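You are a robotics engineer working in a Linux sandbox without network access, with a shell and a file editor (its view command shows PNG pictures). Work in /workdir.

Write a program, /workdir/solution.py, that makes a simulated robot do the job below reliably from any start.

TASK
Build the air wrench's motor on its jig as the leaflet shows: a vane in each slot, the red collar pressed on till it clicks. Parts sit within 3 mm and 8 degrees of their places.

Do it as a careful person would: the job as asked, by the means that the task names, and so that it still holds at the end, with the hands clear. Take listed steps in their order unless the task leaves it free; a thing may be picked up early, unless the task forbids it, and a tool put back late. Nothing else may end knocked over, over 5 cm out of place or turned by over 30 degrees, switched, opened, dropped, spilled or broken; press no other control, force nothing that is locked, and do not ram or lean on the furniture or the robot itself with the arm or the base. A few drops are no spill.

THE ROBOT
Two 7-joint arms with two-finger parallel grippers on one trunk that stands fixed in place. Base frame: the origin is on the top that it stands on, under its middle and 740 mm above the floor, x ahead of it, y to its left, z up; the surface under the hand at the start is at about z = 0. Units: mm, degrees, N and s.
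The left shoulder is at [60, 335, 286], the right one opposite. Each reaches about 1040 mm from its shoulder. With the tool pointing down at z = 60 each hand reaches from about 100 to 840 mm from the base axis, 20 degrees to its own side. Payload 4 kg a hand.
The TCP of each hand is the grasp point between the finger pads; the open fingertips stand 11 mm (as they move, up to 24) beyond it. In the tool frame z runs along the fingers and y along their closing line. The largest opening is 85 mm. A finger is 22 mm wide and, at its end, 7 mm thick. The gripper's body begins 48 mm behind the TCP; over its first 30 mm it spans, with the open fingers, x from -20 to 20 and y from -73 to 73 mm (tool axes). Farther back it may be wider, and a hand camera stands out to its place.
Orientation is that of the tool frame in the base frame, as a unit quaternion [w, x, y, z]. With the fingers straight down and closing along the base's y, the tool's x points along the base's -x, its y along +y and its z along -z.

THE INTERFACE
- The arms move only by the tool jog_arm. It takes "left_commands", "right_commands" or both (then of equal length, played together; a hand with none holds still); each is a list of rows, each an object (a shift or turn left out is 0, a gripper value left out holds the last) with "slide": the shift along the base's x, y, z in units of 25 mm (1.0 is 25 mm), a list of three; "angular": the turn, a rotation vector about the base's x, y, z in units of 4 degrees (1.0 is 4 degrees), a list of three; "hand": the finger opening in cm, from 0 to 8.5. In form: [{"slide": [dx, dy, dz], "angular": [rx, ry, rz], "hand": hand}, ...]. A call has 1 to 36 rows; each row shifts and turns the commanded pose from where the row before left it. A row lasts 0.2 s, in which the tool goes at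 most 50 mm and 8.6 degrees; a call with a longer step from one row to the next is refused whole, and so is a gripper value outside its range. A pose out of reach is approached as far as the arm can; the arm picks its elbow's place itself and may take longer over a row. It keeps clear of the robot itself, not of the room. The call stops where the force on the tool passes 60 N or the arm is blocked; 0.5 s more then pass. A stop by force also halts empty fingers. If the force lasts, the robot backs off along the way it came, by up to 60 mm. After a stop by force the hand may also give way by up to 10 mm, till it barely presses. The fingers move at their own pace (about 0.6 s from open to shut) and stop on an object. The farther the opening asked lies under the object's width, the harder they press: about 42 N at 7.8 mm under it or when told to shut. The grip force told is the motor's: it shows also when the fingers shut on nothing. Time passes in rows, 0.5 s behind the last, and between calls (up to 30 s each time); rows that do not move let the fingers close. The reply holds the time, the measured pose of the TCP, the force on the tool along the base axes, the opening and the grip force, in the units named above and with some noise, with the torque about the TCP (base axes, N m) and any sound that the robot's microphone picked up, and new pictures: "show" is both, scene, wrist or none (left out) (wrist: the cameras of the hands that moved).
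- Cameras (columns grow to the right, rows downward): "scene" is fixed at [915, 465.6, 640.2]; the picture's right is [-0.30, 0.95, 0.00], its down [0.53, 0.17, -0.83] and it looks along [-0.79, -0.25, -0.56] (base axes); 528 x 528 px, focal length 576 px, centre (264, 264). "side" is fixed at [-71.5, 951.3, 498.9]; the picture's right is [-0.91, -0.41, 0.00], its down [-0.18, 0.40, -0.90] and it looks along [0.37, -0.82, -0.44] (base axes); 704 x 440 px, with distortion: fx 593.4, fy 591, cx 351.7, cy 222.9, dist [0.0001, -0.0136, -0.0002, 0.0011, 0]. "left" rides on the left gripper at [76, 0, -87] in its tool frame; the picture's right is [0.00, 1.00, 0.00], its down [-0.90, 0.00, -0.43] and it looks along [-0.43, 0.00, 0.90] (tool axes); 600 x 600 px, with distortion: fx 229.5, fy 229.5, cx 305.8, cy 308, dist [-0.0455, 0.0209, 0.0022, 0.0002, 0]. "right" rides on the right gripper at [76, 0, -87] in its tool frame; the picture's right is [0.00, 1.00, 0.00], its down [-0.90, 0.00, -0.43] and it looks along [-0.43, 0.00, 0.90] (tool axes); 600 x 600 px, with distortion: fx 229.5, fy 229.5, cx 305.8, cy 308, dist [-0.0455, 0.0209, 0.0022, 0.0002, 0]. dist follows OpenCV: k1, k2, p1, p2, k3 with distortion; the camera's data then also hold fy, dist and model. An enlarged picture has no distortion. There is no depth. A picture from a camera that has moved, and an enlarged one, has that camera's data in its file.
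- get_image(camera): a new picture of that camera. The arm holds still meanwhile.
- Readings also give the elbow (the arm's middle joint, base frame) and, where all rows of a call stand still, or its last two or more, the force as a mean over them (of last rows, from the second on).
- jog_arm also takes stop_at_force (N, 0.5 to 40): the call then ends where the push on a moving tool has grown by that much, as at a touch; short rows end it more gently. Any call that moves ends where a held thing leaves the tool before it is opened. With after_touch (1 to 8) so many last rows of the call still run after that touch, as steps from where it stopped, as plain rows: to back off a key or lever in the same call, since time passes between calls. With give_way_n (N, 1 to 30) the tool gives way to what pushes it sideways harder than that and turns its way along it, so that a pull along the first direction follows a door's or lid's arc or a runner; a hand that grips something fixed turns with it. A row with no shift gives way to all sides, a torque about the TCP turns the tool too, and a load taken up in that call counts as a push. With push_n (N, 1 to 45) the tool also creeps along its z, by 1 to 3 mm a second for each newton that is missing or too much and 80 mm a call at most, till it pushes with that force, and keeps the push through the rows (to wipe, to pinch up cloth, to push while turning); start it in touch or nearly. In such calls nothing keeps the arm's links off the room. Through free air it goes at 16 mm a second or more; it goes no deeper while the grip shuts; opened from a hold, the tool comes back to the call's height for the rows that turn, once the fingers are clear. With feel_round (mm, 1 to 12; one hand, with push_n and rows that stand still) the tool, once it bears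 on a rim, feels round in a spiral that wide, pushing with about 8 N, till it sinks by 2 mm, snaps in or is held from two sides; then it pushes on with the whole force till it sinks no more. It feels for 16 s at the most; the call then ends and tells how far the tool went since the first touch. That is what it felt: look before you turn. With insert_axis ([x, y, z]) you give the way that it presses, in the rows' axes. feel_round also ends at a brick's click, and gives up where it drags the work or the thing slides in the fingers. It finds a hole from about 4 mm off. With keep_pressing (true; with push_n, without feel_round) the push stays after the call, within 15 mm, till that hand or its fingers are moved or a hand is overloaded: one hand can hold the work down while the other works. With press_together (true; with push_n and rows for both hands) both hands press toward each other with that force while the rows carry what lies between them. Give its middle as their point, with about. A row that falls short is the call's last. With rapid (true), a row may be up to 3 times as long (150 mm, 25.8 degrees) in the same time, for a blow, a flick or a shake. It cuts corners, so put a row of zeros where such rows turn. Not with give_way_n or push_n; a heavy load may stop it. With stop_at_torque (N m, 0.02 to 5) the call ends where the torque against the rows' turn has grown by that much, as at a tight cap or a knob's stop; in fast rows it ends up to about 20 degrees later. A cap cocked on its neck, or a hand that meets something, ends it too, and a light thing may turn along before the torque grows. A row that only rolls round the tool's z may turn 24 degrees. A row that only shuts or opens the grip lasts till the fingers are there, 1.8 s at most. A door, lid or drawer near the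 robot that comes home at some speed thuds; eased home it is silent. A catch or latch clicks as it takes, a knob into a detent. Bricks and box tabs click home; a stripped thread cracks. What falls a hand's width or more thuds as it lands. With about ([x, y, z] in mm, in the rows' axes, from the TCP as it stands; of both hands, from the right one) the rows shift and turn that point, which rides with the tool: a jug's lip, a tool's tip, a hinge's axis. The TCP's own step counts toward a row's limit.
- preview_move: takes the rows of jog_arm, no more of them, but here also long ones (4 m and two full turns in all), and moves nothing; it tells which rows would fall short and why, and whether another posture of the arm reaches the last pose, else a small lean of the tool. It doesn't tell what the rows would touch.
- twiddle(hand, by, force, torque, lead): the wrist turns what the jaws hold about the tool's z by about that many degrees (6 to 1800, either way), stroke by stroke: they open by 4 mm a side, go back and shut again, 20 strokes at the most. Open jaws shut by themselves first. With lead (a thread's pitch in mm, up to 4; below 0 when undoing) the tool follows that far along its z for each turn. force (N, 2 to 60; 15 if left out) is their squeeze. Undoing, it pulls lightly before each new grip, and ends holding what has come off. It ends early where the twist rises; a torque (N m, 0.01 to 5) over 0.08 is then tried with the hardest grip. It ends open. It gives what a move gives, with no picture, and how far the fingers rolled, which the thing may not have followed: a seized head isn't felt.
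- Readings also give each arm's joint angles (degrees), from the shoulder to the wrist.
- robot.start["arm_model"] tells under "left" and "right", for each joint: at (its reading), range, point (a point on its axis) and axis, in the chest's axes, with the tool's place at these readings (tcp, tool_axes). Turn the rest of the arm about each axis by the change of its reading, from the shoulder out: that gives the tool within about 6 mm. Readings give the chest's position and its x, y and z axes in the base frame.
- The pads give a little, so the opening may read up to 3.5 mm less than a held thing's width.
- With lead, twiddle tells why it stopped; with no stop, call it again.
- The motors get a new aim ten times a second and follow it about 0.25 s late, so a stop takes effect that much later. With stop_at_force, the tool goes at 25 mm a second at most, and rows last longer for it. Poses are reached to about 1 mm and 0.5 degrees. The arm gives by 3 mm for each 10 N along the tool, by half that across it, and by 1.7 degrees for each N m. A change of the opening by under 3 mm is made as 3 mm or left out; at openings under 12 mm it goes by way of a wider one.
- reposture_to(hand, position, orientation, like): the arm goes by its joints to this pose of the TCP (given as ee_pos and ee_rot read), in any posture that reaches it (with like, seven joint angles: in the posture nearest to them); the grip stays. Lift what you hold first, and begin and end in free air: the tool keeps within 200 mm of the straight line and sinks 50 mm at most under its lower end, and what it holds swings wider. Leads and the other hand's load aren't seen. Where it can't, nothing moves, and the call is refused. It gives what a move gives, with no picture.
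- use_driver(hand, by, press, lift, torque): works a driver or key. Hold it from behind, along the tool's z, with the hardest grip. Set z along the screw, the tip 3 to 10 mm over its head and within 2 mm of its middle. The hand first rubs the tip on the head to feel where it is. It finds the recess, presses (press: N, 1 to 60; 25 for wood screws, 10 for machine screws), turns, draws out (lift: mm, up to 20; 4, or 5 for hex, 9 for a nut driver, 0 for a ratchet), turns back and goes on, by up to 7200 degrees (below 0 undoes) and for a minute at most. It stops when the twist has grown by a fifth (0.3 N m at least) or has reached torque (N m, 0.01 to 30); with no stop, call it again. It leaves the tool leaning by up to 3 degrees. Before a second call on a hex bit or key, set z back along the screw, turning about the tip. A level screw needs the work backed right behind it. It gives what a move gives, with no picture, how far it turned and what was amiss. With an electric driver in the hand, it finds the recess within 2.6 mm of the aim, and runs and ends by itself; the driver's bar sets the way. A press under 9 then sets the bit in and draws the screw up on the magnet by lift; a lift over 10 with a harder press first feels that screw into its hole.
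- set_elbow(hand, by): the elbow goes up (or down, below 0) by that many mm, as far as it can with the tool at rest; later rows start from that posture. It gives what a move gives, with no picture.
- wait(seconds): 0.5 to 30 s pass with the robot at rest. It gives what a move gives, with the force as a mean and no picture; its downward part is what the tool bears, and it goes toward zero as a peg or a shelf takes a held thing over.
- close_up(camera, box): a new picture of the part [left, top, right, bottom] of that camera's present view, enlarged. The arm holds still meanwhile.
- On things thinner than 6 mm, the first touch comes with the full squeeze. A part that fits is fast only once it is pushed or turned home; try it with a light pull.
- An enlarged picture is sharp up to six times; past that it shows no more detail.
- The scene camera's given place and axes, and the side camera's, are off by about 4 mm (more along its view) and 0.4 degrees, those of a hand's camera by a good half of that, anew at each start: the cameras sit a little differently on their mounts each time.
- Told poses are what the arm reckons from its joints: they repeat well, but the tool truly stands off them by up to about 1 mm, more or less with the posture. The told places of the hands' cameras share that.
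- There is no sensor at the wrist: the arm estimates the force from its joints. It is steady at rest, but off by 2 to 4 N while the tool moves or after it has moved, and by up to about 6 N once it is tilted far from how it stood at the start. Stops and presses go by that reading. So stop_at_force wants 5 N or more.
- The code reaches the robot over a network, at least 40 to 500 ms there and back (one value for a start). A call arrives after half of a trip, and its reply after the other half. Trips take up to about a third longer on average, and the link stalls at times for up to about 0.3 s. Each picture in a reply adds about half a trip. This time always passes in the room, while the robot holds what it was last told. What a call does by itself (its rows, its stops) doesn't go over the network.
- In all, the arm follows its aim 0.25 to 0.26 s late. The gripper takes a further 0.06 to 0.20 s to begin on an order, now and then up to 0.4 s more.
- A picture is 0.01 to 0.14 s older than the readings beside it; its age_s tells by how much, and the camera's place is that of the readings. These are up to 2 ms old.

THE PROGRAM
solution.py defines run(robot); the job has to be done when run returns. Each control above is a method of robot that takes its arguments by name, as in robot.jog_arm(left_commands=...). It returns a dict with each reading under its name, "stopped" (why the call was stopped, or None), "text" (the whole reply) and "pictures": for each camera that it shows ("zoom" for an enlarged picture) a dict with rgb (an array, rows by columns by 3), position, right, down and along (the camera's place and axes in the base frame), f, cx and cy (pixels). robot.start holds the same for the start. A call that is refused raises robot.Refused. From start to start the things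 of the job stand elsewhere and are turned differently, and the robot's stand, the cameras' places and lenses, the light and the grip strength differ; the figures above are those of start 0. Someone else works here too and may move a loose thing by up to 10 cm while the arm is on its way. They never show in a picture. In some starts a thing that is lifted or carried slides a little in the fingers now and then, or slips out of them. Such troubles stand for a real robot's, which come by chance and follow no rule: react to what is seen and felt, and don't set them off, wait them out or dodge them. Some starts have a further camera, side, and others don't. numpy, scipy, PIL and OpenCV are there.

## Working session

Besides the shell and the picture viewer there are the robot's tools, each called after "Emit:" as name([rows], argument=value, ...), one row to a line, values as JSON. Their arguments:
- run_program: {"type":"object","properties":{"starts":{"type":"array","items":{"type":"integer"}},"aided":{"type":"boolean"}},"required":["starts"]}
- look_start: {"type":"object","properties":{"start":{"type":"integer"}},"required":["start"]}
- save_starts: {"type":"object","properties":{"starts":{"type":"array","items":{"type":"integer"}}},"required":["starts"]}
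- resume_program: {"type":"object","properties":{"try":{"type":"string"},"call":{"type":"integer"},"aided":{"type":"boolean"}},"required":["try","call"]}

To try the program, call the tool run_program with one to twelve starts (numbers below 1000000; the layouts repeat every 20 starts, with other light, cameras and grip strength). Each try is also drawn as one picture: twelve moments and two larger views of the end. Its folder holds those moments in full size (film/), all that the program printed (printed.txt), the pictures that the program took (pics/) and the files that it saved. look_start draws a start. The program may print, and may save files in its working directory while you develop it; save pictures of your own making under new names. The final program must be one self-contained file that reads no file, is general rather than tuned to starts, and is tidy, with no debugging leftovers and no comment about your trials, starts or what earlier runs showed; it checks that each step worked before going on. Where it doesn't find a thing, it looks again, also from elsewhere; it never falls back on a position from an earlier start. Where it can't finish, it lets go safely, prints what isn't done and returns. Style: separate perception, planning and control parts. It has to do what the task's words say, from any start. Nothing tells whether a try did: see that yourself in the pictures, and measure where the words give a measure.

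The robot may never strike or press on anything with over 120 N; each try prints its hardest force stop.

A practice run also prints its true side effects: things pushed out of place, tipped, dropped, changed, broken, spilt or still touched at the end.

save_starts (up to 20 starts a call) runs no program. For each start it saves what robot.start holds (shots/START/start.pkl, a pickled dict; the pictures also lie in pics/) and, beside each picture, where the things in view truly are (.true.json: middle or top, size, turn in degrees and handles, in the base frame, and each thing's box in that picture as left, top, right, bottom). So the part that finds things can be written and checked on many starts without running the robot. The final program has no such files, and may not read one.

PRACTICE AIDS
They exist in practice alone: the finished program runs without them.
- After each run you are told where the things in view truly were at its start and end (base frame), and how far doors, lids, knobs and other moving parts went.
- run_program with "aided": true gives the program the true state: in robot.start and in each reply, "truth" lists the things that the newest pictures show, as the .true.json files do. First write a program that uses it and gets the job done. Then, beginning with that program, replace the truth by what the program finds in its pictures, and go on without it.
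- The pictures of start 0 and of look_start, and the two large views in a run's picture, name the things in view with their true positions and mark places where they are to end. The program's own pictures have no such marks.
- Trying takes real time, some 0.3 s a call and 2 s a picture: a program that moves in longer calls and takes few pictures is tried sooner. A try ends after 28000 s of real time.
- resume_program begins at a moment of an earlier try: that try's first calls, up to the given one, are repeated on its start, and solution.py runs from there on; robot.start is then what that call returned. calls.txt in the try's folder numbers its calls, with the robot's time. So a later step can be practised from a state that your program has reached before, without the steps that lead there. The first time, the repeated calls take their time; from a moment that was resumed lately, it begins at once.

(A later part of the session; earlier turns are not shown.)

```bash
cd /workdir && cat src/40_arm.py src/41_scout.py
```

```text
# ======================================================================================
# Control: one arm and its camera
# ======================================================================================

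class Setback(Exception):
    """A step went wrong in a way that another try may mend."""


class Arm:
    MOST_ROWS = 36
    TOUCH = 7.0    # the growth in force that counts as a touch
    AXIAL_GIVE, SIDE_GIVE, OUTWARD_GIVE = 0.3, 0.15, 0.1    # mm for each N

    def __init__(self, robot, side):
        self.robot, self.side = robot, side
        start = robot.start
        second_joint = np.array(start["arm_model"][side]["point"][1])
        self.reach = Reach(start["chest position"] + second_joint @ np.array(start["chest axes"]))
        self._read(start)
        self.aim, self._readings = self.pose, 1    # the commanded pose, from which rows count
        self.load, self.held = None, None          # the part in the fingers, and its pose in the tool frame
        self.load_width = 0.0
        self.parked = self.clicked = False
        self.camera = Camera(self)

    def _read(self, reply):
        w, x, y, z = reply[f"{self.side}_ee_rot"]
        self.pose = shift(*reply[f"{self.side}_ee_pos"])
        self.pose[:3, :3] = Rotation.from_quat([x, y, z, w]).as_matrix()
        self.opening = float(reply[f"{self.side}_gripper_width"])
        self.force = np.array(reply[f"{self.side}_wrist_force"], float)
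        self.joints, self.elbow = reply[f"{self.side}_joint angles"], reply[f"{self.side}_elbow"]

    @property
    def roll(self):
        """The tool's turn against the arm, on the side of 0 on which the last joint stands."""
        by_joint = 180 + self.joints[6] * (1 if self.side == "right" else -1)
        return by_joint + wrapped(self.reach.roll(self.pose) - by_joint)

    def shape(self):
        """The hand with its load, in the tool frame."""
        hand = hand_shape(float(np.clip(round(self.opening), 0, 85)))
        return hand if self.load is None else hand + part_shape(self.load.kind).at(self.held)

    def _rows(self, poses):
        return [{"slide": ((origin(pose) - origin(before)) / 25).tolist(),
                 "angular": (rotation_vector(pose @ inverse(before)) / 4).tolist()}
                for before, pose in zip([self.aim] + poses, poses)]

    def can_follow(self, poses):
        every = -(-len(poses) // (self.MOST_ROWS - 1))
        rows = self._rows(poses[::-every][::-1])
        return "fall short" not in self.robot.preview_move(**{f"{self.side}_commands": rows})["text"]

    def jog(self, poses, opening=None, **options):
        """Takes the tool through the poses, a row for each, till it is stopped. Gives the last reply."""
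        poses = [row for before, pose in zip([self.aim] + poses, poses) for row in straight(before, pose, 45)]
        for first in range(0, len(poses), self.MOST_ROWS):
            chunk = poses[first:first + self.MOST_ROWS]
            rows = self._rows(chunk)
            if opening is not None:
                rows[0]["hand"] = min(opening, 85.0) / 10
            reply = self.robot.jog_arm(**{f"{self.side}_commands": rows}, **options)
            self._read(reply)
            self.clicked |= any(sound in reply["text"] for sound in ("click", "snap"))
            if reply["stopped"]:
                self.aim, self._readings = self.pose, 1
                break
            self.aim = chunk[-1]
        return reply

    def is_at(self, pose):
        return apart(self.pose, pose) < 2.5 and angle_between(self.pose, pose) < 2.0

    def follow(self, poses, opening=None):
        """Takes the tool through poses in free air."""
        goal = poses[-1]
        stopped = self.jog(poses, opening)["stopped"]
        if not self.is_at(goal):
            self.aim, self._readings = self.pose, 1
            if not stopped and apart(self.pose, goal) < 25:
                stopped = self.jog(straight(self.aim, goal, 4))["stopped"]
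        if stopped or not self.is_at(goal):
            self.aim = self.pose
            raise Setback(f"the {self.side} arm didn't get through: {stopped or 'out of reach'}")
        # The commanded pose isn't told; each reading scatters about it.
        self._readings = min(self._readings + 1, 6)
        self.aim = blend(self.aim, self.pose, 1 / self._readings)

    def glide(self, goal, step=12.0):
        """A straight move through free air that ends slowly, for the arm is exact only when slow."""
        near = blend(goal, self.aim, min(1.0, 3.0 / max(apart(goal, self.aim), 1e-6)))
        self.follow(straight(self.aim, near, step) + straight(near, goal, 1.0))

    def feel_along(self, poses, force=TOUCH):
        """A slow move that ends at a touch. Tells whether it got to the end untouched."""
        return not self.jog(poses, stop_at_force=force)["stopped"] and self.is_at(poses[-1])

    def rise(self, height):
        """Goes straight up, slowly at first, till the hand and its load are above this height."""
        by = height - self.shape().at(self.aim).points[:, 2].min()
        if by > 0:
            first = raised(self.aim, min(by, 12))
            self.follow(straight(self.aim, first, 4) + (straight(first, raised(self.aim, by), 12) if by > 12 else []))

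    def raise_elbow(self):
        """The elbow sinks to one side as the tool turns; this brings it back up."""
        lack = self.reach.elbow_height(self.pose) - self.elbow[2]
        if lack > 20:
            self._read(self.robot.set_elbow(hand=self.side, by=float(lack - 4)))

    def unwind(self):
        """Goes back to the plain posture; the tool strays meanwhile and needs room."""
        x, y, z, w = Rotation.from_matrix(self.aim[:3, :3]).as_quat().tolist()
        try:
            self._read(self.robot.reposture_to(hand=self.side, position=origin(self.aim).tolist(), orientation=[w, x, y, z],
                                               like=[float(angle) for angle in self.reach.joints(self.aim)]))
        except self.robot.Refused:
            return
        self.aim, self._readings = self.pose, 1

    def grip(self, opening):
        self.jog([self.aim], opening)

    def grips(self):
        """Whether the fingers are still as far apart as their load is wide."""
        self.jog([self.aim] * 3)
        return abs(self.opening - self.load_width + 1) < 2.5

    def press(self, force, lowest, home):
        """From a touch, pushes straight down with up to this force. Gives the height that the TCP reached.

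        It ends early at a click, at the lowest height, or when the tool stands still at or below home.
        Under load the arm gives upward and outward from its shoulder; the aim makes up for both.
        """
        start, rest, outward = origin(self.pose), self.force, direction(self.reach.azimuth(self.pose))
        heights = [np.inf, np.inf, start[2]]
        for _ in range(30):
            load, bottomed = self.force - rest, heights[-1] < home and heights[-3] - heights[-1] < 0.4
            if self.clicked or bottomed or load[2] > force - 2 or heights[-1] < lowest:
                break
            more = min(force - load[2], 8.0)
            stray = (origin(self.pose) - start - self.SIDE_GIVE * load) * [1, 1, 0]
            step = -more * (self.OUTWARD_GIVE * outward + [0, 0, self.AXIAL_GIVE]) - 0.5 * stray
            stopped = self.jog(straight(self.aim, shift(*step) @ self.aim, 1.2))["stopped"]
            heights.append(self.pose[2, 3])
            if stopped:
                break
        self.jog(straight(self.aim, shift(*(start + [0, 0, 1] - origin(self.aim))) @ self.aim, 2.5))
        return min(heights)


class Camera:
    """The camera on an arm's hand."""
    SHARPEST = 6.0    # the greatest enlargement that shows more

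    def __init__(self, arm):
        self.arm, self.correction = arm, np.eye(4)
        self.latest = self._wide(arm.robot.start)
        self.mount = inverse(arm.pose) @ self.latest.told

    def _wide(self, reply):
        view = View(reply["pictures"][self.arm.side], self.correction)
        view.hide(self.arm.shape().at(self.arm.pose).outlines[:7])
        return view

    def wide(self):
        self.latest = self._wide(self.arm.robot.get_image(camera=self.arm.side))
        return self.latest

    def close(self, point, size):
        """An enlarged picture that shows about size mm around the point."""
        pose, lens = self.arm.pose @ self.mount @ self.correction, self.latest
        side = min(lens.rgb.shape[:2])
        depth = max((point - origin(pose)) @ pose[:3, 2], 20.0)
        span = int(np.clip(size * lens.focal[0] / depth, side / self.SHARPEST, side))
        left, top = np.clip(lens.project(point, pose) - span / 2, 0, side - span).astype(int).tolist()
        reply = self.arm.robot.close_up(camera=self.arm.side, box=[left, top, left + span, top + span])
        return View(reply["pictures"]["zoom"], self.correction, lens.mat)


class Crew:
    """The two arms at the bench: one works while the other is parked."""

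    def __init__(self, robot):
        self.arms = {side: Arm(robot, side) for side in ("left", "right")}
        self.reaches = {side: arm.reach for side, arm in self.arms.items()}
        self.bench = Bench([reach.shoulder for reach in self.reaches.values()])
        self.busy = None

    def holder(self):
        return next((arm for arm in self.arms.values() if arm.load is not None), None)

    def obstacles(self, arm):
        others = [other.shape().at(other.pose) for other in self.arms.values() if other is not arm]
        return self.bench.things(without=arm.load) + others

    def _route(self, arm, goal):
        return route(arm.reach, arm.aim, arm.roll, goal, arm.shape(), self.obstacles(arm))

    def travel(self, arm, goal, opening=None):
        """Takes the tool to the goal, above all that stands on the bench."""
        way = self._route(arm, goal)
        if way is not None and (abs(arm.joints[2]) > 75 or not arm.can_follow(way[0] + way[1])):
            self._unwind(arm)
            way = self._route(arm, goal)
            way = way if way is not None and arm.can_follow(way[0] + way[1]) else None
        if way is None:
            raise Setback(f"the {arm.side} arm has no way there")
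        arm.follow(way[0], opening)
        arm.raise_elbow()
        if way[1]:
            arm.follow(way[1])

    def _unwind(self, arm):
        """Sorts the arm's joints out, high up and where its upper arm stands nearly upright."""
        azimuth = arm.reach.azimuth(arm.aim)
        for swing in (0, 25, -25, 50, -50):
            spot = arm.reach.shoulder + 340 * direction(azimuth + swing)
            tool = pointing_down([*spot[:2], 290], azimuth + swing + np.clip(arm.roll, 45, 315))
            if arm.shape().at(tool).gaps(self.obstacles(arm), far=60).min() < 60:
                continue
            way = self._route(arm, tool)
            if way is not None and arm.can_follow(way[0] + way[1]):
                arm.follow(way[0] + way[1])
                arm.raise_elbow()
                arm.unwind()
                return

    def park(self, arm):
        """Swings the arm out to its own side, as far as there is room."""
        for azimuth in np.array([85, 60, 35, 10, -15]) * np.sign(arm.reach.shoulder[1]):
            for out, height in ((360, 220), (290, 200), (230, 200)):
                spot = arm.reach.shoulder + out * direction(azimuth)
                tool = pointing_down([*spot[:2], height], azimuth + np.clip(arm.roll, 100, 260))
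                if arm.shape().at(tool).gaps(self.obstacles(arm)).min() < 20:
                    continue
                way = self._route(arm, tool)
                if way is not None and max(pose[2, 3] for pose in way[0]) < 400:
                    self.travel(arm, tool)
                    if abs(arm.joints[2]) > 12:
                        arm.unwind()
                    arm.parked = True
                    return
        raise Setback(f"there is no room to park the {arm.side} arm")

    def use(self, side):
        """The arm of this side, with the other one out of its way."""
        for other in self.arms.values():
            if other.side != side and not other.parked:
                self.park(other)
        self.busy, self.arms[side].parked = side, False
        return self.arms[side]


# ======================================================================================
# Control: looking
# ======================================================================================

class Unfinished(Exception):
    """The job can't be taken any further."""


class Scout:
    """Takes the hands' cameras to where they see what the job needs to know."""

    def __init__(self, crew):
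        self.crew, self.bench = crew, crew.bench
        self.last_seen = None    # where the part that went missing last was

    def survey(self):
        """Finds the jig and the leaflet, calibrates both cameras on the jig, and finds all the parts."""
        self._get_bearings()
        for side, sense in (("left", 1), ("right", -1)):
            self._calibrate(self.crew.use(side))
            for y in (110, 330):
                self._scan_from(origin(self.bench.jig @ shift(y=sense * y)), 290, (90, 270))
        self.search(origin(self.bench.jig))

    def search(self, around):
        """Looks for all that is missing, first near the given place and then all over the bench."""
        grid = [origin(self.bench.jig @ shift(x, y)) for x in (-130, 110) for y in range(-400, 401, 160)]
        for place in [around] + sorted(grid, key=lambda place: length((place - around)[:2])):
            self._scan_from(place, 210, range(0, 360, 30))
        if self._missing():
            raise Unfinished("can't find the " + ", ".join(getattr(thing, "name", thing) for thing in self._missing()))

    def _missing(self):
        things = [name for name in ("rack", "stand") if name not in self.bench.fixtures]
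        return things + [part.kind for part in self.bench.parts
                         if part.pose is None and (part.kind not in (DOWEL, VANE) or part.pocket is not None)]

    def _look(self, arm):
        """A wide picture, without the tall things that hide the bench."""
        view = arm.camera.wide()
        view.hide([outline for shape in self.crew.obstacles(arm) for outline in shape.outlines
                   if outline[:, 2].max() > TRAVEL_HEIGHT])
        return view

    def _recognise(self, arm, hunch):
        middle, radius = hunch.shape.ball
        return recognise(arm.camera.close(middle, 2 * radius + 35), hunch, [arm.shape().at(arm.pose)])

    def _get_bearings(self):
        """Finds the jig and the leaflet. Till then the hands stay high and only draw back."""
        arms, fixtures = list(self.crew.arms.values()), self.bench.fixtures
        views, starts = [arm.camera.latest for arm in arms], [arm.pose for arm in arms]
        for x, aside in ((310, 0), (250, 120), (250, -120)):
            for arm, start in zip(arms, starts):
                arm.follow(straight(arm.aim, pointing_down([x, start[1, 3] + aside, 320], heading(start)), 35))
                views.append(self._look(arm))
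            middle = np.mean([origin(start) for start in starts], axis=0)
            for hunch in hunches(Map(views, (x, middle[1]), (330, 500), 3.0), "jig", self.bench.robot):
                if "jig" not in fixtures:
                    pose = self._recognise(min(arms, key=lambda arm: apart(arm.pose, hunch.pose)), hunch)
                    fixtures.update({} if pose is None else {"jig": pose})
            if "jig" in fixtures:
                plan = Map(views, origin(self.bench.jig @ shift(x=100)), (420, 560), 4.0, unseen=0.5)
                score, pose = plan.find(PATTERNS["leaflet"], heading(self.bench.jig) + np.arange(-20, 21, 2))[0]
                note("leaflet", score, origin(pose @ shift(x=96.5)), heading(pose))
                if score > 0.1:
                    fixtures["leaflet"] = pose
                    return
        raise Unfinished("can't find the jig and the leaflet")

    def _calibrate(self, arm):
        views, jigs = [], []
        centre = origin(self.bench.jig)
        azimuth = bearing_of(centre - arm.reach.shoulder)
        for roll in (60, 140, 220, 300)[::1 if arm.roll < 180 else -1]:
            tool = pointing_down([*centre[:2], 150], azimuth + roll) @ shift(x=-25)
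            if not self._go(arm, tool):
                continue
            if not views:
                arm.camera.wide()
            view = arm.camera.close(centre + [0, 0, 20], 150)
            jig, fit = measure(view, "jig", self.bench.jig, 10, SMALL_TURNS, freedom=LOOSE)
            note("cal", origin(jig), heading(jig), fit)
            if fit > GOOD_FIT:
                views.append(view)
                jigs.append(jig)
        if len(views) < 2:
            raise Unfinished(f"can't calibrate the {arm.side} camera")
        arm.camera.correction, self.bench.fixtures["jig"] = calibrate(views, jigs)
        note("CAL", arm.side, origin(arm.camera.correction), rotation_vector(arm.camera.correction), origin(self.bench.jig))

    def _go(self, arm, tool):
        """Travels to a pose that can be done without. Tells whether it got there."""
        try:
            if arm.reach.strain(tool) < np.inf:
                self.crew.travel(arm, tool)
                return True
        except Setback as setback:
            print(setback)
        return False

    def _scan_from(self, place, height, yaws):
        """If anything is missing, looks for it from above this place."""
        if not self._missing():
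            return
        found = viewpoints(place, height, self.crew.reaches, self.bench.things(), heading(self.bench.jig) + np.array(yaws))
        for _, side, tool in sorted(found, key=lambda each: each[0] + 3 * (each[1] != self.crew.busy))[:3]:
            if self._go(self.crew.use(side), tool):
                self._scan(self.crew.arms[side])
                return

    def _scan(self, arm):
        view = self._look(arm)
        plan = Map([view], origin(view.pose), np.full(2, 0.8 * view.pose[2, 3]))
        found = [hunch for thing in set(self._missing())
                 for hunch in hunches(plan, thing, self.bench.things(), heading(self.bench.jig))]
        note("hunches", [(getattr(h.thing, "name", h.thing)[:5] + "_" * h.lying, round(h.score, 2), *origin(h.pose)[:2].round().tolist()) for h in sorted(found, key=lambda hunch: -hunch.score) if h.score > 0.02])
        for hunch in sorted(found, key=lambda hunch: -hunch.score):
            if hunch.score > 0.06 and hunch.thing in self._missing() and hunch.shape.gaps(self.bench.things()).min() > -6:
                pose = self._recognise(arm, hunch)
                if pose is not None:
                    self.bench.enter(hunch.thing, pose)

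    def confirm(self, arm, part):
        """From just above a loose part, measures where exactly it is."""
        kind, screens = part.kind, [arm.shape().at(arm.pose)]
        if part.lying:
            middle, radius = part_shape(kind).at(part.pose).ball
            view = arm.camera.close(middle, 2 * radius + 20)
            pose, fit = measure_lying(view, kind, part.pose @ inverse(kind.lying), 5)
            colours = likeness(view, lying_pattern(kind), pose @ inverse(kind.lying))
        else:
            view = arm.camera.close(origin(part.pose @ shift(z=kind.height)), 2 * max(kind.bulk)[0] + 30)
            pose, fit = measure(view, kind, part.pose, 6, SMALL_TURNS if kind.period else (0,), screens)
            colours = likeness(view, PATTERNS[kind][:1], pose)
        note("confirm", origin(pose), heading(pose), "was", origin(part.pose), heading(part.pose), "fit", fit, "colours", colours)
        if fit < GOOD_FIT or colours < 0.02:
            self.last_seen, part.pose = origin(part.pose), None
            raise Setback("it isn't where it was")
        if part.pose is part.pocket:
            part.pocket = pose
        part.pose = pose

    def check_hold(self, arm):
        """Measures how the part sits in the fingers now, and gives its pose."""
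        kind = arm.load.kind
        middle, radius = part_shape(kind).at(arm.pose @ arm.held).ball
        view = arm.camera.close(middle, min(2 * radius + 25, 100))
        held, fit = measure_held(view, kind, arm.pose, arm.held, arm.opening, self.bench.motor())
        note("hold", origin(held), "moved", origin(held) - origin(arm.held), rotation_vector(held @ inverse(arm.held)), "fit", fit, "true", true_offset(kind, arm.pose @ held, arm.pose), "tilt", tilt_of(arm.pose @ held))
        if fit < GOOD_FIT:
            raise Setback("can't see how it sits in the fingers")
        arm.held = held
        return arm.pose @ held

    def _view_of_top(self, arm, thing, pose):
        edges = moved(pose, outline_of(thing).points)
        return arm.camera.close(edges.mean(axis=0), np.ptp(edges, axis=0).max() + 28)

    def sight(self, arm, mark):
        """From above the motor, measures the jig, the rotor's shaft or a part that is built in."""
        part = None if mark == "jig" else self.bench.part(ROTOR if mark == "shaft" else mark)
        expected = self.bench.jig if part is None else self.bench.seat(part)
        pose, fit = measure(self._view_of_top(arm, mark, expected), mark, expected, 6 if mark is DOWEL else 3,
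                            any_turns(ROTOR) if mark is ROTOR else SMALL_TURNS,
                            [arm.shape().at(arm.pose), *self.bench.motor(without=part)])
        note("mark", getattr(mark, "name", mark), origin(inverse(expected) @ pose), heading(inverse(expected) @ pose), "fit", fit)
        if fit < GOOD_FIT:
            raise Setback(f"can't see the {getattr(mark, 'name', mark)}")
        return pose

    def _around_motor(self, arm):
        """Takes the camera to one place above the motor after another, beginning with where it is."""
        centre = origin(self.bench.jig)
        if length((origin(arm.pose) - centre)[:2]) < 90:
            yield
        for swing, ahead in ((0, 76), (100, 20), (-100, 20)):
            yaw = bearing_of(centre - arm.reach.shoulder) + np.clip(arm.roll, 160, 200) + swing
            if self._go(arm, pointing_down([*centre[:2], 155], yaw) @ shift(x=-ahead)):
                yield

    def check_seat(self, arm, part):
        """The pose of a part that was let go into the motor, or None if it isn't to be seen there."""
        kind, seat = part.kind, self.bench.seat(part)
        for _ in self._around_motor(arm):
            view = self._view_of_top(arm, kind, seat)
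            pose, fit = measure_built(view, kind, seat, [arm.shape().at(arm.pose), *self.bench.motor(without=part)])
            colours = likeness(view, PATTERNS[kind][:1], pose)
            note("seat", origin(inverse(seat) @ pose), rotation_vector(inverse(seat) @ pose), "fit", fit, "colours", colours)
            if fit > GOOD_FIT and colours > 0.02:
                return pose
        return None
```

```bash
cd /workdir && cat src/30_room.py src/31_plans.py
```

```text
# ======================================================================================
# Planning: the room that things take
# ======================================================================================

POLE_SHAPE = post(52, 0, 70) + box((-114, 74), (-32, 32), (0, 110)) + post(34, 0, 900)
ARM_BASE_SHAPE = post(58, 0, 360)
WALL_SHAPE = box((0, 100), (-900, 900), (0, 415))
FIXTURE_SHAPES = {
    "jig": box((-41, 41), (-51, 51), (0, 14)) + post(36, 0, JIG_RIM),
    "rack": box((-23, 23), (-101, 101), (0, 10)) + box((-13, 13), (-91, 91), (0, RACK_TOP)),
    "stand": box((-29, 29), (-63, 63), (0, 10)) + box((-19, 19), (-51, 51), (0, STAND_TOP)),
    "leaflet": box((-12, 60), (-LEAFLET_WIDTH / 2 - 12, LEAFLET_WIDTH / 2 + 12), (0, 340)).at(
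        turn(y=np.degrees(np.arctan2(LEAFLET_DEPTH, LEAFLET_HEIGHT)))),
}


@dataclass(eq=False)
class Part:
    kind: Kind
    angle: float = 0.0          # its turn in the built motor
    pose: np.ndarray = None     # None while it isn't known where it is
    pocket: np.ndarray = None   # where it stands in its rack or stand, if it has one
    inserted: bool = False      # it has been let go into the motor
    built: bool = False         # it has been found to sit right there

    @property
    def lying(self):
        return 45 < tilt_of(self.pose) < 135


class Bench:
    """What is known about the things on the bench."""

    def __init__(self, shoulders):
        self.fixtures = {}
        self.parts = ([Part(kind) for kind in (DOWEL, BRONZE)] + [Part(ROTOR, SLOT_ANGLES[0]), Part(CYLINDER)]
                      + [Part(VANE, angle) for angle in SLOT_ANGLES] + [Part(kind) for kind in (ALLOY, BEARING, COLLAR)])
        self.robot = [POLE_SHAPE] + [ARM_BASE_SHAPE.at(shift(x, y)) for x, y, _ in shoulders]

    @property
    def jig(self):
        return self.fixtures["jig"]

    def part(self, kind):
        return next(part for part in self.parts if part.kind is kind)

    def seat(self, part):
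        """The part's pose in the built motor."""
        out = {DOWEL: PIN_OFFSET, VANE: VANE_RADIUS}.get(part.kind, 0.0)
        return self.jig @ turn(z=part.angle) @ shift(x=out, z=part.kind.seat)

    def enter(self, thing, pose):
        """Notes where a thing has been found."""
        if thing not in FIXTURE_SHAPES:
            next(part for part in self.parts if part.kind is thing and part.pose is None).pose = pose
            return
        self.fixtures[thing] = pose
        kind, pockets = {"rack": (VANE, RACK_POCKETS), "stand": (DOWEL, (STAND_POCKET,))}.get(thing, (None, ()))
        for part, y in zip([part for part in self.parts if part.kind is kind], pockets):
            part.pose = part.pocket = pose @ shift(y=y, z=POCKET_FLOOR) @ turn(z=90)

    def motor(self, without=None):
        """The shapes of the parts that are built in and stick out."""
        return [part_shape(part.kind).at(self.seat(part)) for part in self.parts
                if part.built and part is not without and part.kind is not VANE]

    def furniture(self):
        shapes = self.robot + [FIXTURE_SHAPES[name].at(pose) for name, pose in self.fixtures.items()]
        if "leaflet" in self.fixtures:
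            behind = origin(self.fixtures["leaflet"] @ shift(x=LEAFLET_DEPTH))
            shapes.append(WALL_SHAPE.at(upright(behind, heading(self.jig))))
        return shapes

    def things(self, without=None):
        """The shapes of all that stands on the bench; those of loose parts with some room to spare."""
        return self.furniture() + self.motor(without) + [
            part_shape(part.kind, 2.5).at(part.pose) for part in self.parts
            if part is not without and not part.built and part.pose is not None]


# ======================================================================================
# Planning: reach, grasps and routes
# ======================================================================================

TRAVEL_HEIGHT = 128.0    # all that stands on the bench is lower, but for the leaflet
HOVER = 14.0             # from a part's top to the fingertips, for the last look at it
APPROACH_GAP = 14.0      # how much wider than a part the fingers come down around it
RELEASE_GAP = 9.0


def pointing_down(position, yaw, lean=0.0):
    """A tool pose; the camera is on the side opposite to yaw, and leaning lowers it."""
    return upright(position, yaw) @ turn(y=180 - lean)


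def raised(pose, by):
    return shift(z=by) @ pose


def wrist_of(tool):
    return tool[:3, 3] - WRIST_BEHIND * tool[:3, 2]


class Reach:
    """What one arm can reach with its elbow up."""
    UPPER_ARM, FOREARM = 420.8, 314.4
    NEAREST, FARTHEST = 254.0, 722.0    # from the shoulder to the wrist

    def __init__(self, shoulder):
        self.shoulder = np.asarray(shoulder, float)
        # The arm keeps this far from the trunk's pole and from the other arm's base.
        self.columns = ((np.zeros(2), 105.0), (self.shoulder[:2] * [1, -1], 140.0))

    def azimuth(self, tool):
        return bearing_of(wrist_of(tool) - self.shoulder)

    def roll(self, tool):
        """The tool's turn against the arm; the last joint can't take it through 0."""
        return (heading(tool) - self.azimuth(tool)) % 360

    def _slopes(self, tool):
        """How steeply the upper arm and the forearm rise, in radians."""
        to_wrist = wrist_of(tool) - self.shoulder
        span, upper, fore = length(to_wrist), self.UPPER_ARM, self.FOREARM
        cosines = np.array([upper ** 2 + span ** 2 - fore ** 2, fore ** 2 + span ** 2 - upper ** 2]) / [upper, fore]
        return np.arcsin(to_wrist[2] / span) + np.arccos(np.clip(cosines / (2 * span), -1, 1)) * [1, -1]

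    def elbow_height(self, tool):
        return self.shoulder[2] + self.UPPER_ARM * np.sin(self._slopes(tool)[0])

    def joints(self, tool):
        """About the joint angles of the plain posture for this pose."""
        upper, fore = np.degrees(self._slopes(tool))
        sense = -np.sign(self.shoulder[1])
        return [sense * self.azimuth(tool), 90 - upper, 0, upper - fore, 0, 90 + fore, sense * (self.roll(tool) - 180)]

    def strain(self, tool):
        """How awkward the pose is: 0 at ease, infinite out of reach."""
        to_wrist = wrist_of(tool) - self.shoulder
        span, roll, azimuth = length(to_wrist), abs(self.roll(tool) - 180), bearing_of(to_wrist)
        if not self.NEAREST < span < self.FARTHEST or roll > 158 or abs(azimuth) > 140 or length(to_wrist[:2]) < 150:
            return np.inf
        spare = np.inf
        for column, room in self.columns:
            offset = column - self.shoulder[:2]
            share = np.clip(offset @ to_wrist[:2] / (to_wrist[:2] @ to_wrist[:2]), 0, 1)
            spare = min(spare, length(offset - share * to_wrist[:2]) - room)
        slope = self._slopes(tool)[1]
        forearm = np.cos(slope) * direction(azimuth) + [0, 0, np.sin(slope)]
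        flex = np.degrees(np.arccos(np.clip(forearm @ tool[:3, 2], -1, 1)))
        if flex > 110 or spare < 0:
            return np.inf
        excess = [(340 - span) / 55, (span - 620) / 70, (roll - 105) / 35, (abs(azimuth) - 85) / 35, (flex - 95) / 12,
                  (25 - spare) / 12]
        return float(np.sum(np.maximum(excess, 0) ** 2))


def grasps(part):
    """Poses of the tool in the part's frame, with how little they are liked."""
    kind = part.kind
    if part.lying:
        yield from lying_grasps(kind)
        return
    for spin in range(0, 360, 180 if kind is VANE else 15):
        for lean in (0, 10, -10, 20, -20, 30, -30):
            # A leaning hand takes a flat part with the low corners of its fingers.
            corner = 6.0 * np.sign(lean) if kind.height < 20 else 0.0
            for offset in {VANE: (8.0, -8.0), BRONZE: (corner,) if lean else (4.0, -4.0)}.get(kind, (corner,)):
                height = kind.tips + FINGER_HALF_WIDTH * abs(np.sin(np.radians(lean)))
                tips = turn(z=spin) @ pointing_down([offset, 0, height], 0, lean)
                yield tips @ shift(z=-tip_reach(kind.width)), 4 * (lean != 0) + abs(lean) / 5 + (lean / 15) ** 2


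def lying_grasps(kind):
    """The hand leans toward the part's top, so that it can stand it up by leaning as far the other way."""
    for lean in (45, 35, 55):
        sin, cos = np.sin(np.radians(lean)), np.cos(np.radians(lean))
        depth = min(12.0, (kind.lying[2, 3] - 1.5 - FINGER_HALF_WIDTH * sin) / cos)
        tool = pointing_down([0, 0, kind.lying[2, 3]], 0, -lean)
        yield inverse(kind.lying) @ tool @ shift(z=depth - tip_reach(grip_width(kind, True))), abs(lean - 45) / 5


def grip_width(kind, lying):
    return 2 * max(kind.bulk)[0] if lying else kind.width


def hover_over(part, tool):
    """The tool pose straight above the grasp from which the part is last looked at."""
    top = part_shape(part.kind).at(part.pose).points[:, 2].max()
    lowest = hand_shape(grip_width(part.kind, part.lying) + APPROACH_GAP).at(tool).points[:, 2].min()
    return raised(tool, top + HOVER - lowest)


def crowding(tool, openings, things, least=1.2):
    """How tight it is for the hand: 0 in the open, infinite with less than the least gap."""
    hands = [hand_shape(opening).at(tool) for opening in openings]
    if min(hand.points[:, 2].min() for hand in hands) < 0.5:
        return np.inf
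    gaps = np.min([hand.gaps(things) for hand in hands], axis=0)
    return np.inf if gaps.min() < least else float(np.sum(4 * np.exp(-gaps[gaps < 20] / 4)))


def effort(reach, tool):
    """The strain of the pose and of the way up from it."""
    return max(reach.strain(tool), reach.strain(raised(tool, 70)))


@dataclass
class Transfer:
    """One way to take a part and bring it to a goal."""
    cost: float
    side: str
    grasp: np.ndarray    # the tool's pose in the part's frame
    goal: np.ndarray     # the part's pose where it is let go


def seat_goals(bench, part):
    """The poses in which a part may be let go into the motor, with how little they are liked."""
    kind = part.kind
    # The fingers can't follow a vane into its slot or the bearing into its recess; beside the
    # dowel they have to stay higher still. These parts slide down the rest of the way.
    lifts = {VANE: (11.5, 14.5, 18, 22, 29.5, 33, 36), BEARING: (6.4, 8, 10)}.get(kind, (0.0, 2.5))
    return [(raised(bench.seat(part) @ turn(z=spin), lift), lift - lifts[0] if kind is VANE else 5 * (lift - lifts[0]))
            for spin in np.arange(0, 360, kind.period or 15) for lift in lifts]


def resting_goals(bench, part, reaches):
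    """Poses in which a part may be put down to be taken anew, turned about as it will be built in."""
    if part.pocket is not None:
        return [(part.pocket @ turn(z=spin), 0.0) for spin in np.arange(0, 360, part.kind.period or 30)]
    things, spots = bench.things(without=part), []
    for x in range(-160, 161, 40):
        for y in range(-280, 281, 40):
            spot = bench.jig @ shift(x, y)
            room = post(35, 0, 60).at(spot).gaps(things, far=60).min()
            ease = min(reach.strain(pointing_down([*origin(spot)[:2], 40], reach.azimuth(spot) + 180)) for reach in reaches.values())
            if room > 20 and ease < 1:
                spots.append(((60 - room) / 8 + np.hypot(x, y) / 200 + 3 * ease, spot))
    goals = []
    for dislike, spot in sorted(spots, key=lambda each: each[0]):
        if len(goals) < 72 and all(apart(spot, goal) > 70 for goal, _ in goals):
            goals += [(spot @ turn(z=spin), dislike + (abs(spin) / 15 if part.kind.period == 360 else 0.0))
                      for spin in range(-180, 180, 30)]
    return goals


def transfers(bench, part, goals, reaches, busy_side=None, held=None):
    """The ways to bring the part to one of the goals in one go, best first.

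    For a part that is in the fingers already, held is its pose in the tool frame and the opening.
    """
    things, found, known = bench.things(without=part), [], {}
    width = round(held[1]) if held else grip_width(part.kind, part.lying)

    def placing(tool):
        key = (np.round(tool, 1) + 0.0).tobytes()
        if key not in known:
            efforts = {side: effort(reach, tool) for side, reach in reaches.items()}
            reached = min(efforts.values()) < np.inf
            tight = crowding(tool, (width, width + RELEASE_GAP), things, 0.2 if held else 1.2) if reached else 0
            known[key] = {side: each + tight for side, each in efforts.items()}
        return known[key]

    for grasp, dislike in [(inverse(held[0]), 0.0)] if held else grasps(part):
        pick = part.pose @ grasp
        efforts = {side: 0.0 if held else effort(reach, pick) for side, reach in reaches.items()}
        if min(efforts.values()) == np.inf:
            continue
        dislike += 0.0 if held else crowding(pick, (width, width + APPROACH_GAP), things)
        for goal, goal_dislike in goals if dislike < np.inf else ():
            place = goal @ grasp
            # A slot is best seen from outside.
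            behind = part.kind is VANE and place[:2, 0] @ (origin(goal) - origin(bench.jig))[:2] < 0
            for side, reach in reaches.items():
                cost = (dislike + goal_dislike + efforts[side] + placing(place)[side] + 3 * behind
                        + abs(reach.roll(place) - reach.roll(pick)) / (60 if held else 200) + 2.0 * (side != busy_side))
                if cost < np.inf:
                    found.append(Transfer(cost, side, grasp, goal))
    return sorted(found, key=lambda transfer: transfer.cost)


def lookout(bench, arm_reach, kind, goal, held):
    """The tool pose from which the camera sees, past the part in the fingers, what it has to meet."""
    built = max([JIG_RIM] + [part.kind.top for part in bench.parts if part.built])
    tool = raised(goal, built + 9 - goal[2, 3]) @ inverse(held)
    away = -direction(bearing_of(tool[:3, 0]))
    for back in np.array([1.0, 0.6, 0.3]) * (62 if kind.width > 40 else 40):
        if arm_reach.strain(shift(*(back * away)) @ tool) < arm_reach.strain(tool) + 3:
            return shift(*(back * away)) @ tool
    return tool


# What each kind of part has to meet on its way in.
MARKS = {DOWEL: ("jig",), BRONZE: ("jig", DOWEL), ROTOR: (BRONZE,), CYLINDER: (BRONZE, ROTOR, DOWEL), VANE: (ROTOR,),
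         ALLOY: ("shaft", DOWEL), BEARING: ("shaft",), COLLAR: ("shaft",)}


def gates(bench, part, goal, marks):
    """The narrow places on the way in, each as the pose in which the part's underside passes it.

    marks holds the poses of what the part has to meet, as they were just measured.
    """
    def at(pose, z, yaw=heading(goal)):
        return upright([*origin(pose)[:2], z], yaw)

    def over_dowel(yaw):
        return at(marks[DOWEL], DOWEL.top, yaw) @ shift(x=-PIN_OFFSET)

    kind = part.kind
    shoulder = ROTOR.seat + ROTOR_SHOULDER
    if kind is DOWEL:
        return [at(marks["jig"] @ shift(x=PIN_OFFSET), JIG_FLOOR)]
    if kind is BRONZE:
        return [over_dowel(heading(marks["jig"])), at(marks["jig"], JIG_RIM, heading(marks["jig"]))]
    if kind is ROTOR:
        return [at(marks[BRONZE], BRONZE.top)]
    if kind is CYLINDER:
        # The bore is off centre: on the dowel's side it only just clears the rotor.
        yaw = heading(marks[BRONZE])
        return [over_dowel(yaw), at(marks[ROTOR], shoulder, yaw) @ shift(x=0.7), at(marks[BRONZE], BRONZE.top, yaw)]
    if kind is VANE:
        wanted = heading(bench.jig) + part.angle
        slot = wrapped(heading(marks[ROTOR]) - wanted, ROTOR.period)
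        room = 0.0 if abs(part.angle) < 60 else 0.3
        # Once it is in, the vane takes the rotor round to where the leaflet has it.
        return [at(at(marks[ROTOR], 0, wanted + off) @ shift(x=VANE_RADIUS + room), z, heading(goal) + off)
                for off, z in ((slot, shoulder), (0.0, shoulder - 14))]
    if kind is ALLOY:
        yaw = bearing_of(origin(marks[DOWEL]) - origin(marks["shaft"]))
        between = blend(at(marks["shaft"], DOWEL.top, yaw), over_dowel(yaw), 0.5)
        return [at(blend(at(marks["shaft"], 0, yaw), between, 0.5), ROTOR.top, yaw), between]
    return [at(marks["shaft"], ROTOR.top)]


def pressing_pose(bench, part, opening, reach, present):
    """The tool pose whose fingertips rest on the part's top once it is home, turned little from the present one."""
    top, dowel = origin(bench.seat(part) @ shift(z=part.kind.height)), part_shape(DOWEL).at(bench.seat(bench.part(DOWEL)))

    def cost(tool):
        tight = 0.0 if part.kind is DOWEL else crowding(tool, (opening,), [dowel])
        return effort(reach, tool) + tight + abs(reach.roll(tool) - reach.roll(present)) / 100

    return min((pointing_down(top + [0, 0, tip_reach(opening)], heading(present) + spin) for spin in range(0, 360, 15)), key=cost)


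def rotor_stroke(bench, reaches, busy_side):
    """A turn of the rotor that takes every vane past the narrow side of the bore.

    Gives the arm's side, the tool pose that holds the shaft above the dowel, and the angle.
    """
    strokes = []
    for side, reach in reaches.items():
        position = origin(bench.jig) + [0, 0, DOWEL.top + 1 + tip_reach(ROTOR.width)]
        middle = pointing_down(position, bearing_of(position - reach.shoulder) + 180)
        strokes.append((effort(reach, middle) + 2.0 * (side != busy_side), side, middle @ turn(z=-120), -240.0))
    return min(strokes, key=lambda each: each[0])[1:]


def viewpoints(target, height, reaches, things, yaws=range(0, 360, 30)):
    """Tool poses at this height whose camera looks steeply down at the target, as (cost, side, pose), best first."""
    found = []
    for yaw in yaws:
        for ahead in (30, 30 + 0.3 * height, 30 - 0.3 * height):
            tool = pointing_down([*target[:2], height], yaw) @ shift(x=-ahead)
            if hand_shape(85).at(tool).gaps(things).min() > 12:
                found += [(reach.strain(tool) + abs(ahead - 30) / 40 + abs(reach.roll(tool) - 180) / 500, side, tool)
                          for side, reach in reaches.items()]
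    return sorted((each for each in found if each[0] < np.inf), key=lambda each: each[0])


def blend(start, goal, share, sweep=0.0):
    """The pose a share of the way to the goal; sweep is the turn about the vertical on that way."""
    rest = rotation_vector(turn(z=-sweep) @ goal @ inverse(start))
    pose = turn(z=share * sweep) @ turn(*(share * rest)) @ start
    pose[:3, 3] = origin(start) + share * (origin(goal) - origin(start))
    return pose


def straight(start, goal, step, sweep=0.0):
    """Poses on the straight way to the goal, at most step apart."""
    count = int(np.ceil(max(apart(start, goal) / step, max(abs(sweep), angle_between(start, goal)) / 8.0, 1) - 1e-6))
    return [blend(start, goal, (k + 1) / count, sweep) for k in range(count)]


def route(reach, start, roll, goal, body, things, step=35.0):
    """A free way for the tool as two lists of poses: up and across, then down. None if there is none.

    roll is the tool's present turn against the arm, and body the shape of the hand with its load.
    """
    def level(tool, height):
        return raised(tool, max(0.0, height - body.at(tool).points[:, 2].min()))

    def across(first, second, bow):
        """The wrist swings round the shoulder, the more so the greater the bow."""
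        swing = reach.azimuth(second) - reach.azimuth(first)
        radii = [length((wrist_of(tool) - reach.shoulder)[:2]) for tool in (first, second)]
        count = int(max(apart(first, second), np.radians(abs(swing)) * max(radii)) / step) + 1
        sweep = swing + reach.roll(second) - roll
        count = max(count, len(straight(first, second, step, sweep)))
        poses = []
        for share in np.arange(1, count + 1) / count:
            tool = blend(first, second, share, sweep)
            to_wrist = wrist_of(tool) - reach.shoulder
            bowed = (1 - bow) * length(to_wrist[:2]) + bow * np.interp(share, (0, 1), radii)
            needed = np.sqrt(max((reach.NEAREST + 8) ** 2 - to_wrist[2] ** 2, 150.0 ** 2))
            out = max(bowed, min(needed, *radii)) * direction(reach.azimuth(first) + share * swing)
            poses.append(shift(*(out - to_wrist)[:2]) @ tool)
        return poses

    def gap(tool):
        return body.at(tool).gaps(things).min()

    for height in TRAVEL_HEIGHT + np.array([0, 60, 130, 310]):
        up, over = level(start, height), level(goal, height)
        for bow in (1.0, 0.5, 0.0, -0.7):
            poses = across(up, over, bow)
            if min(map(gap, poses)) >= max(0.0, min(12.0, gap(up) - 0.5, gap(over) - 0.5)):
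                rise = straight(start, up, step) + [up] if apart(start, up) > 1 else []
                return rise + poses, straight(over, goal, step) if apart(over, goal) > 1 else []
    return None
```

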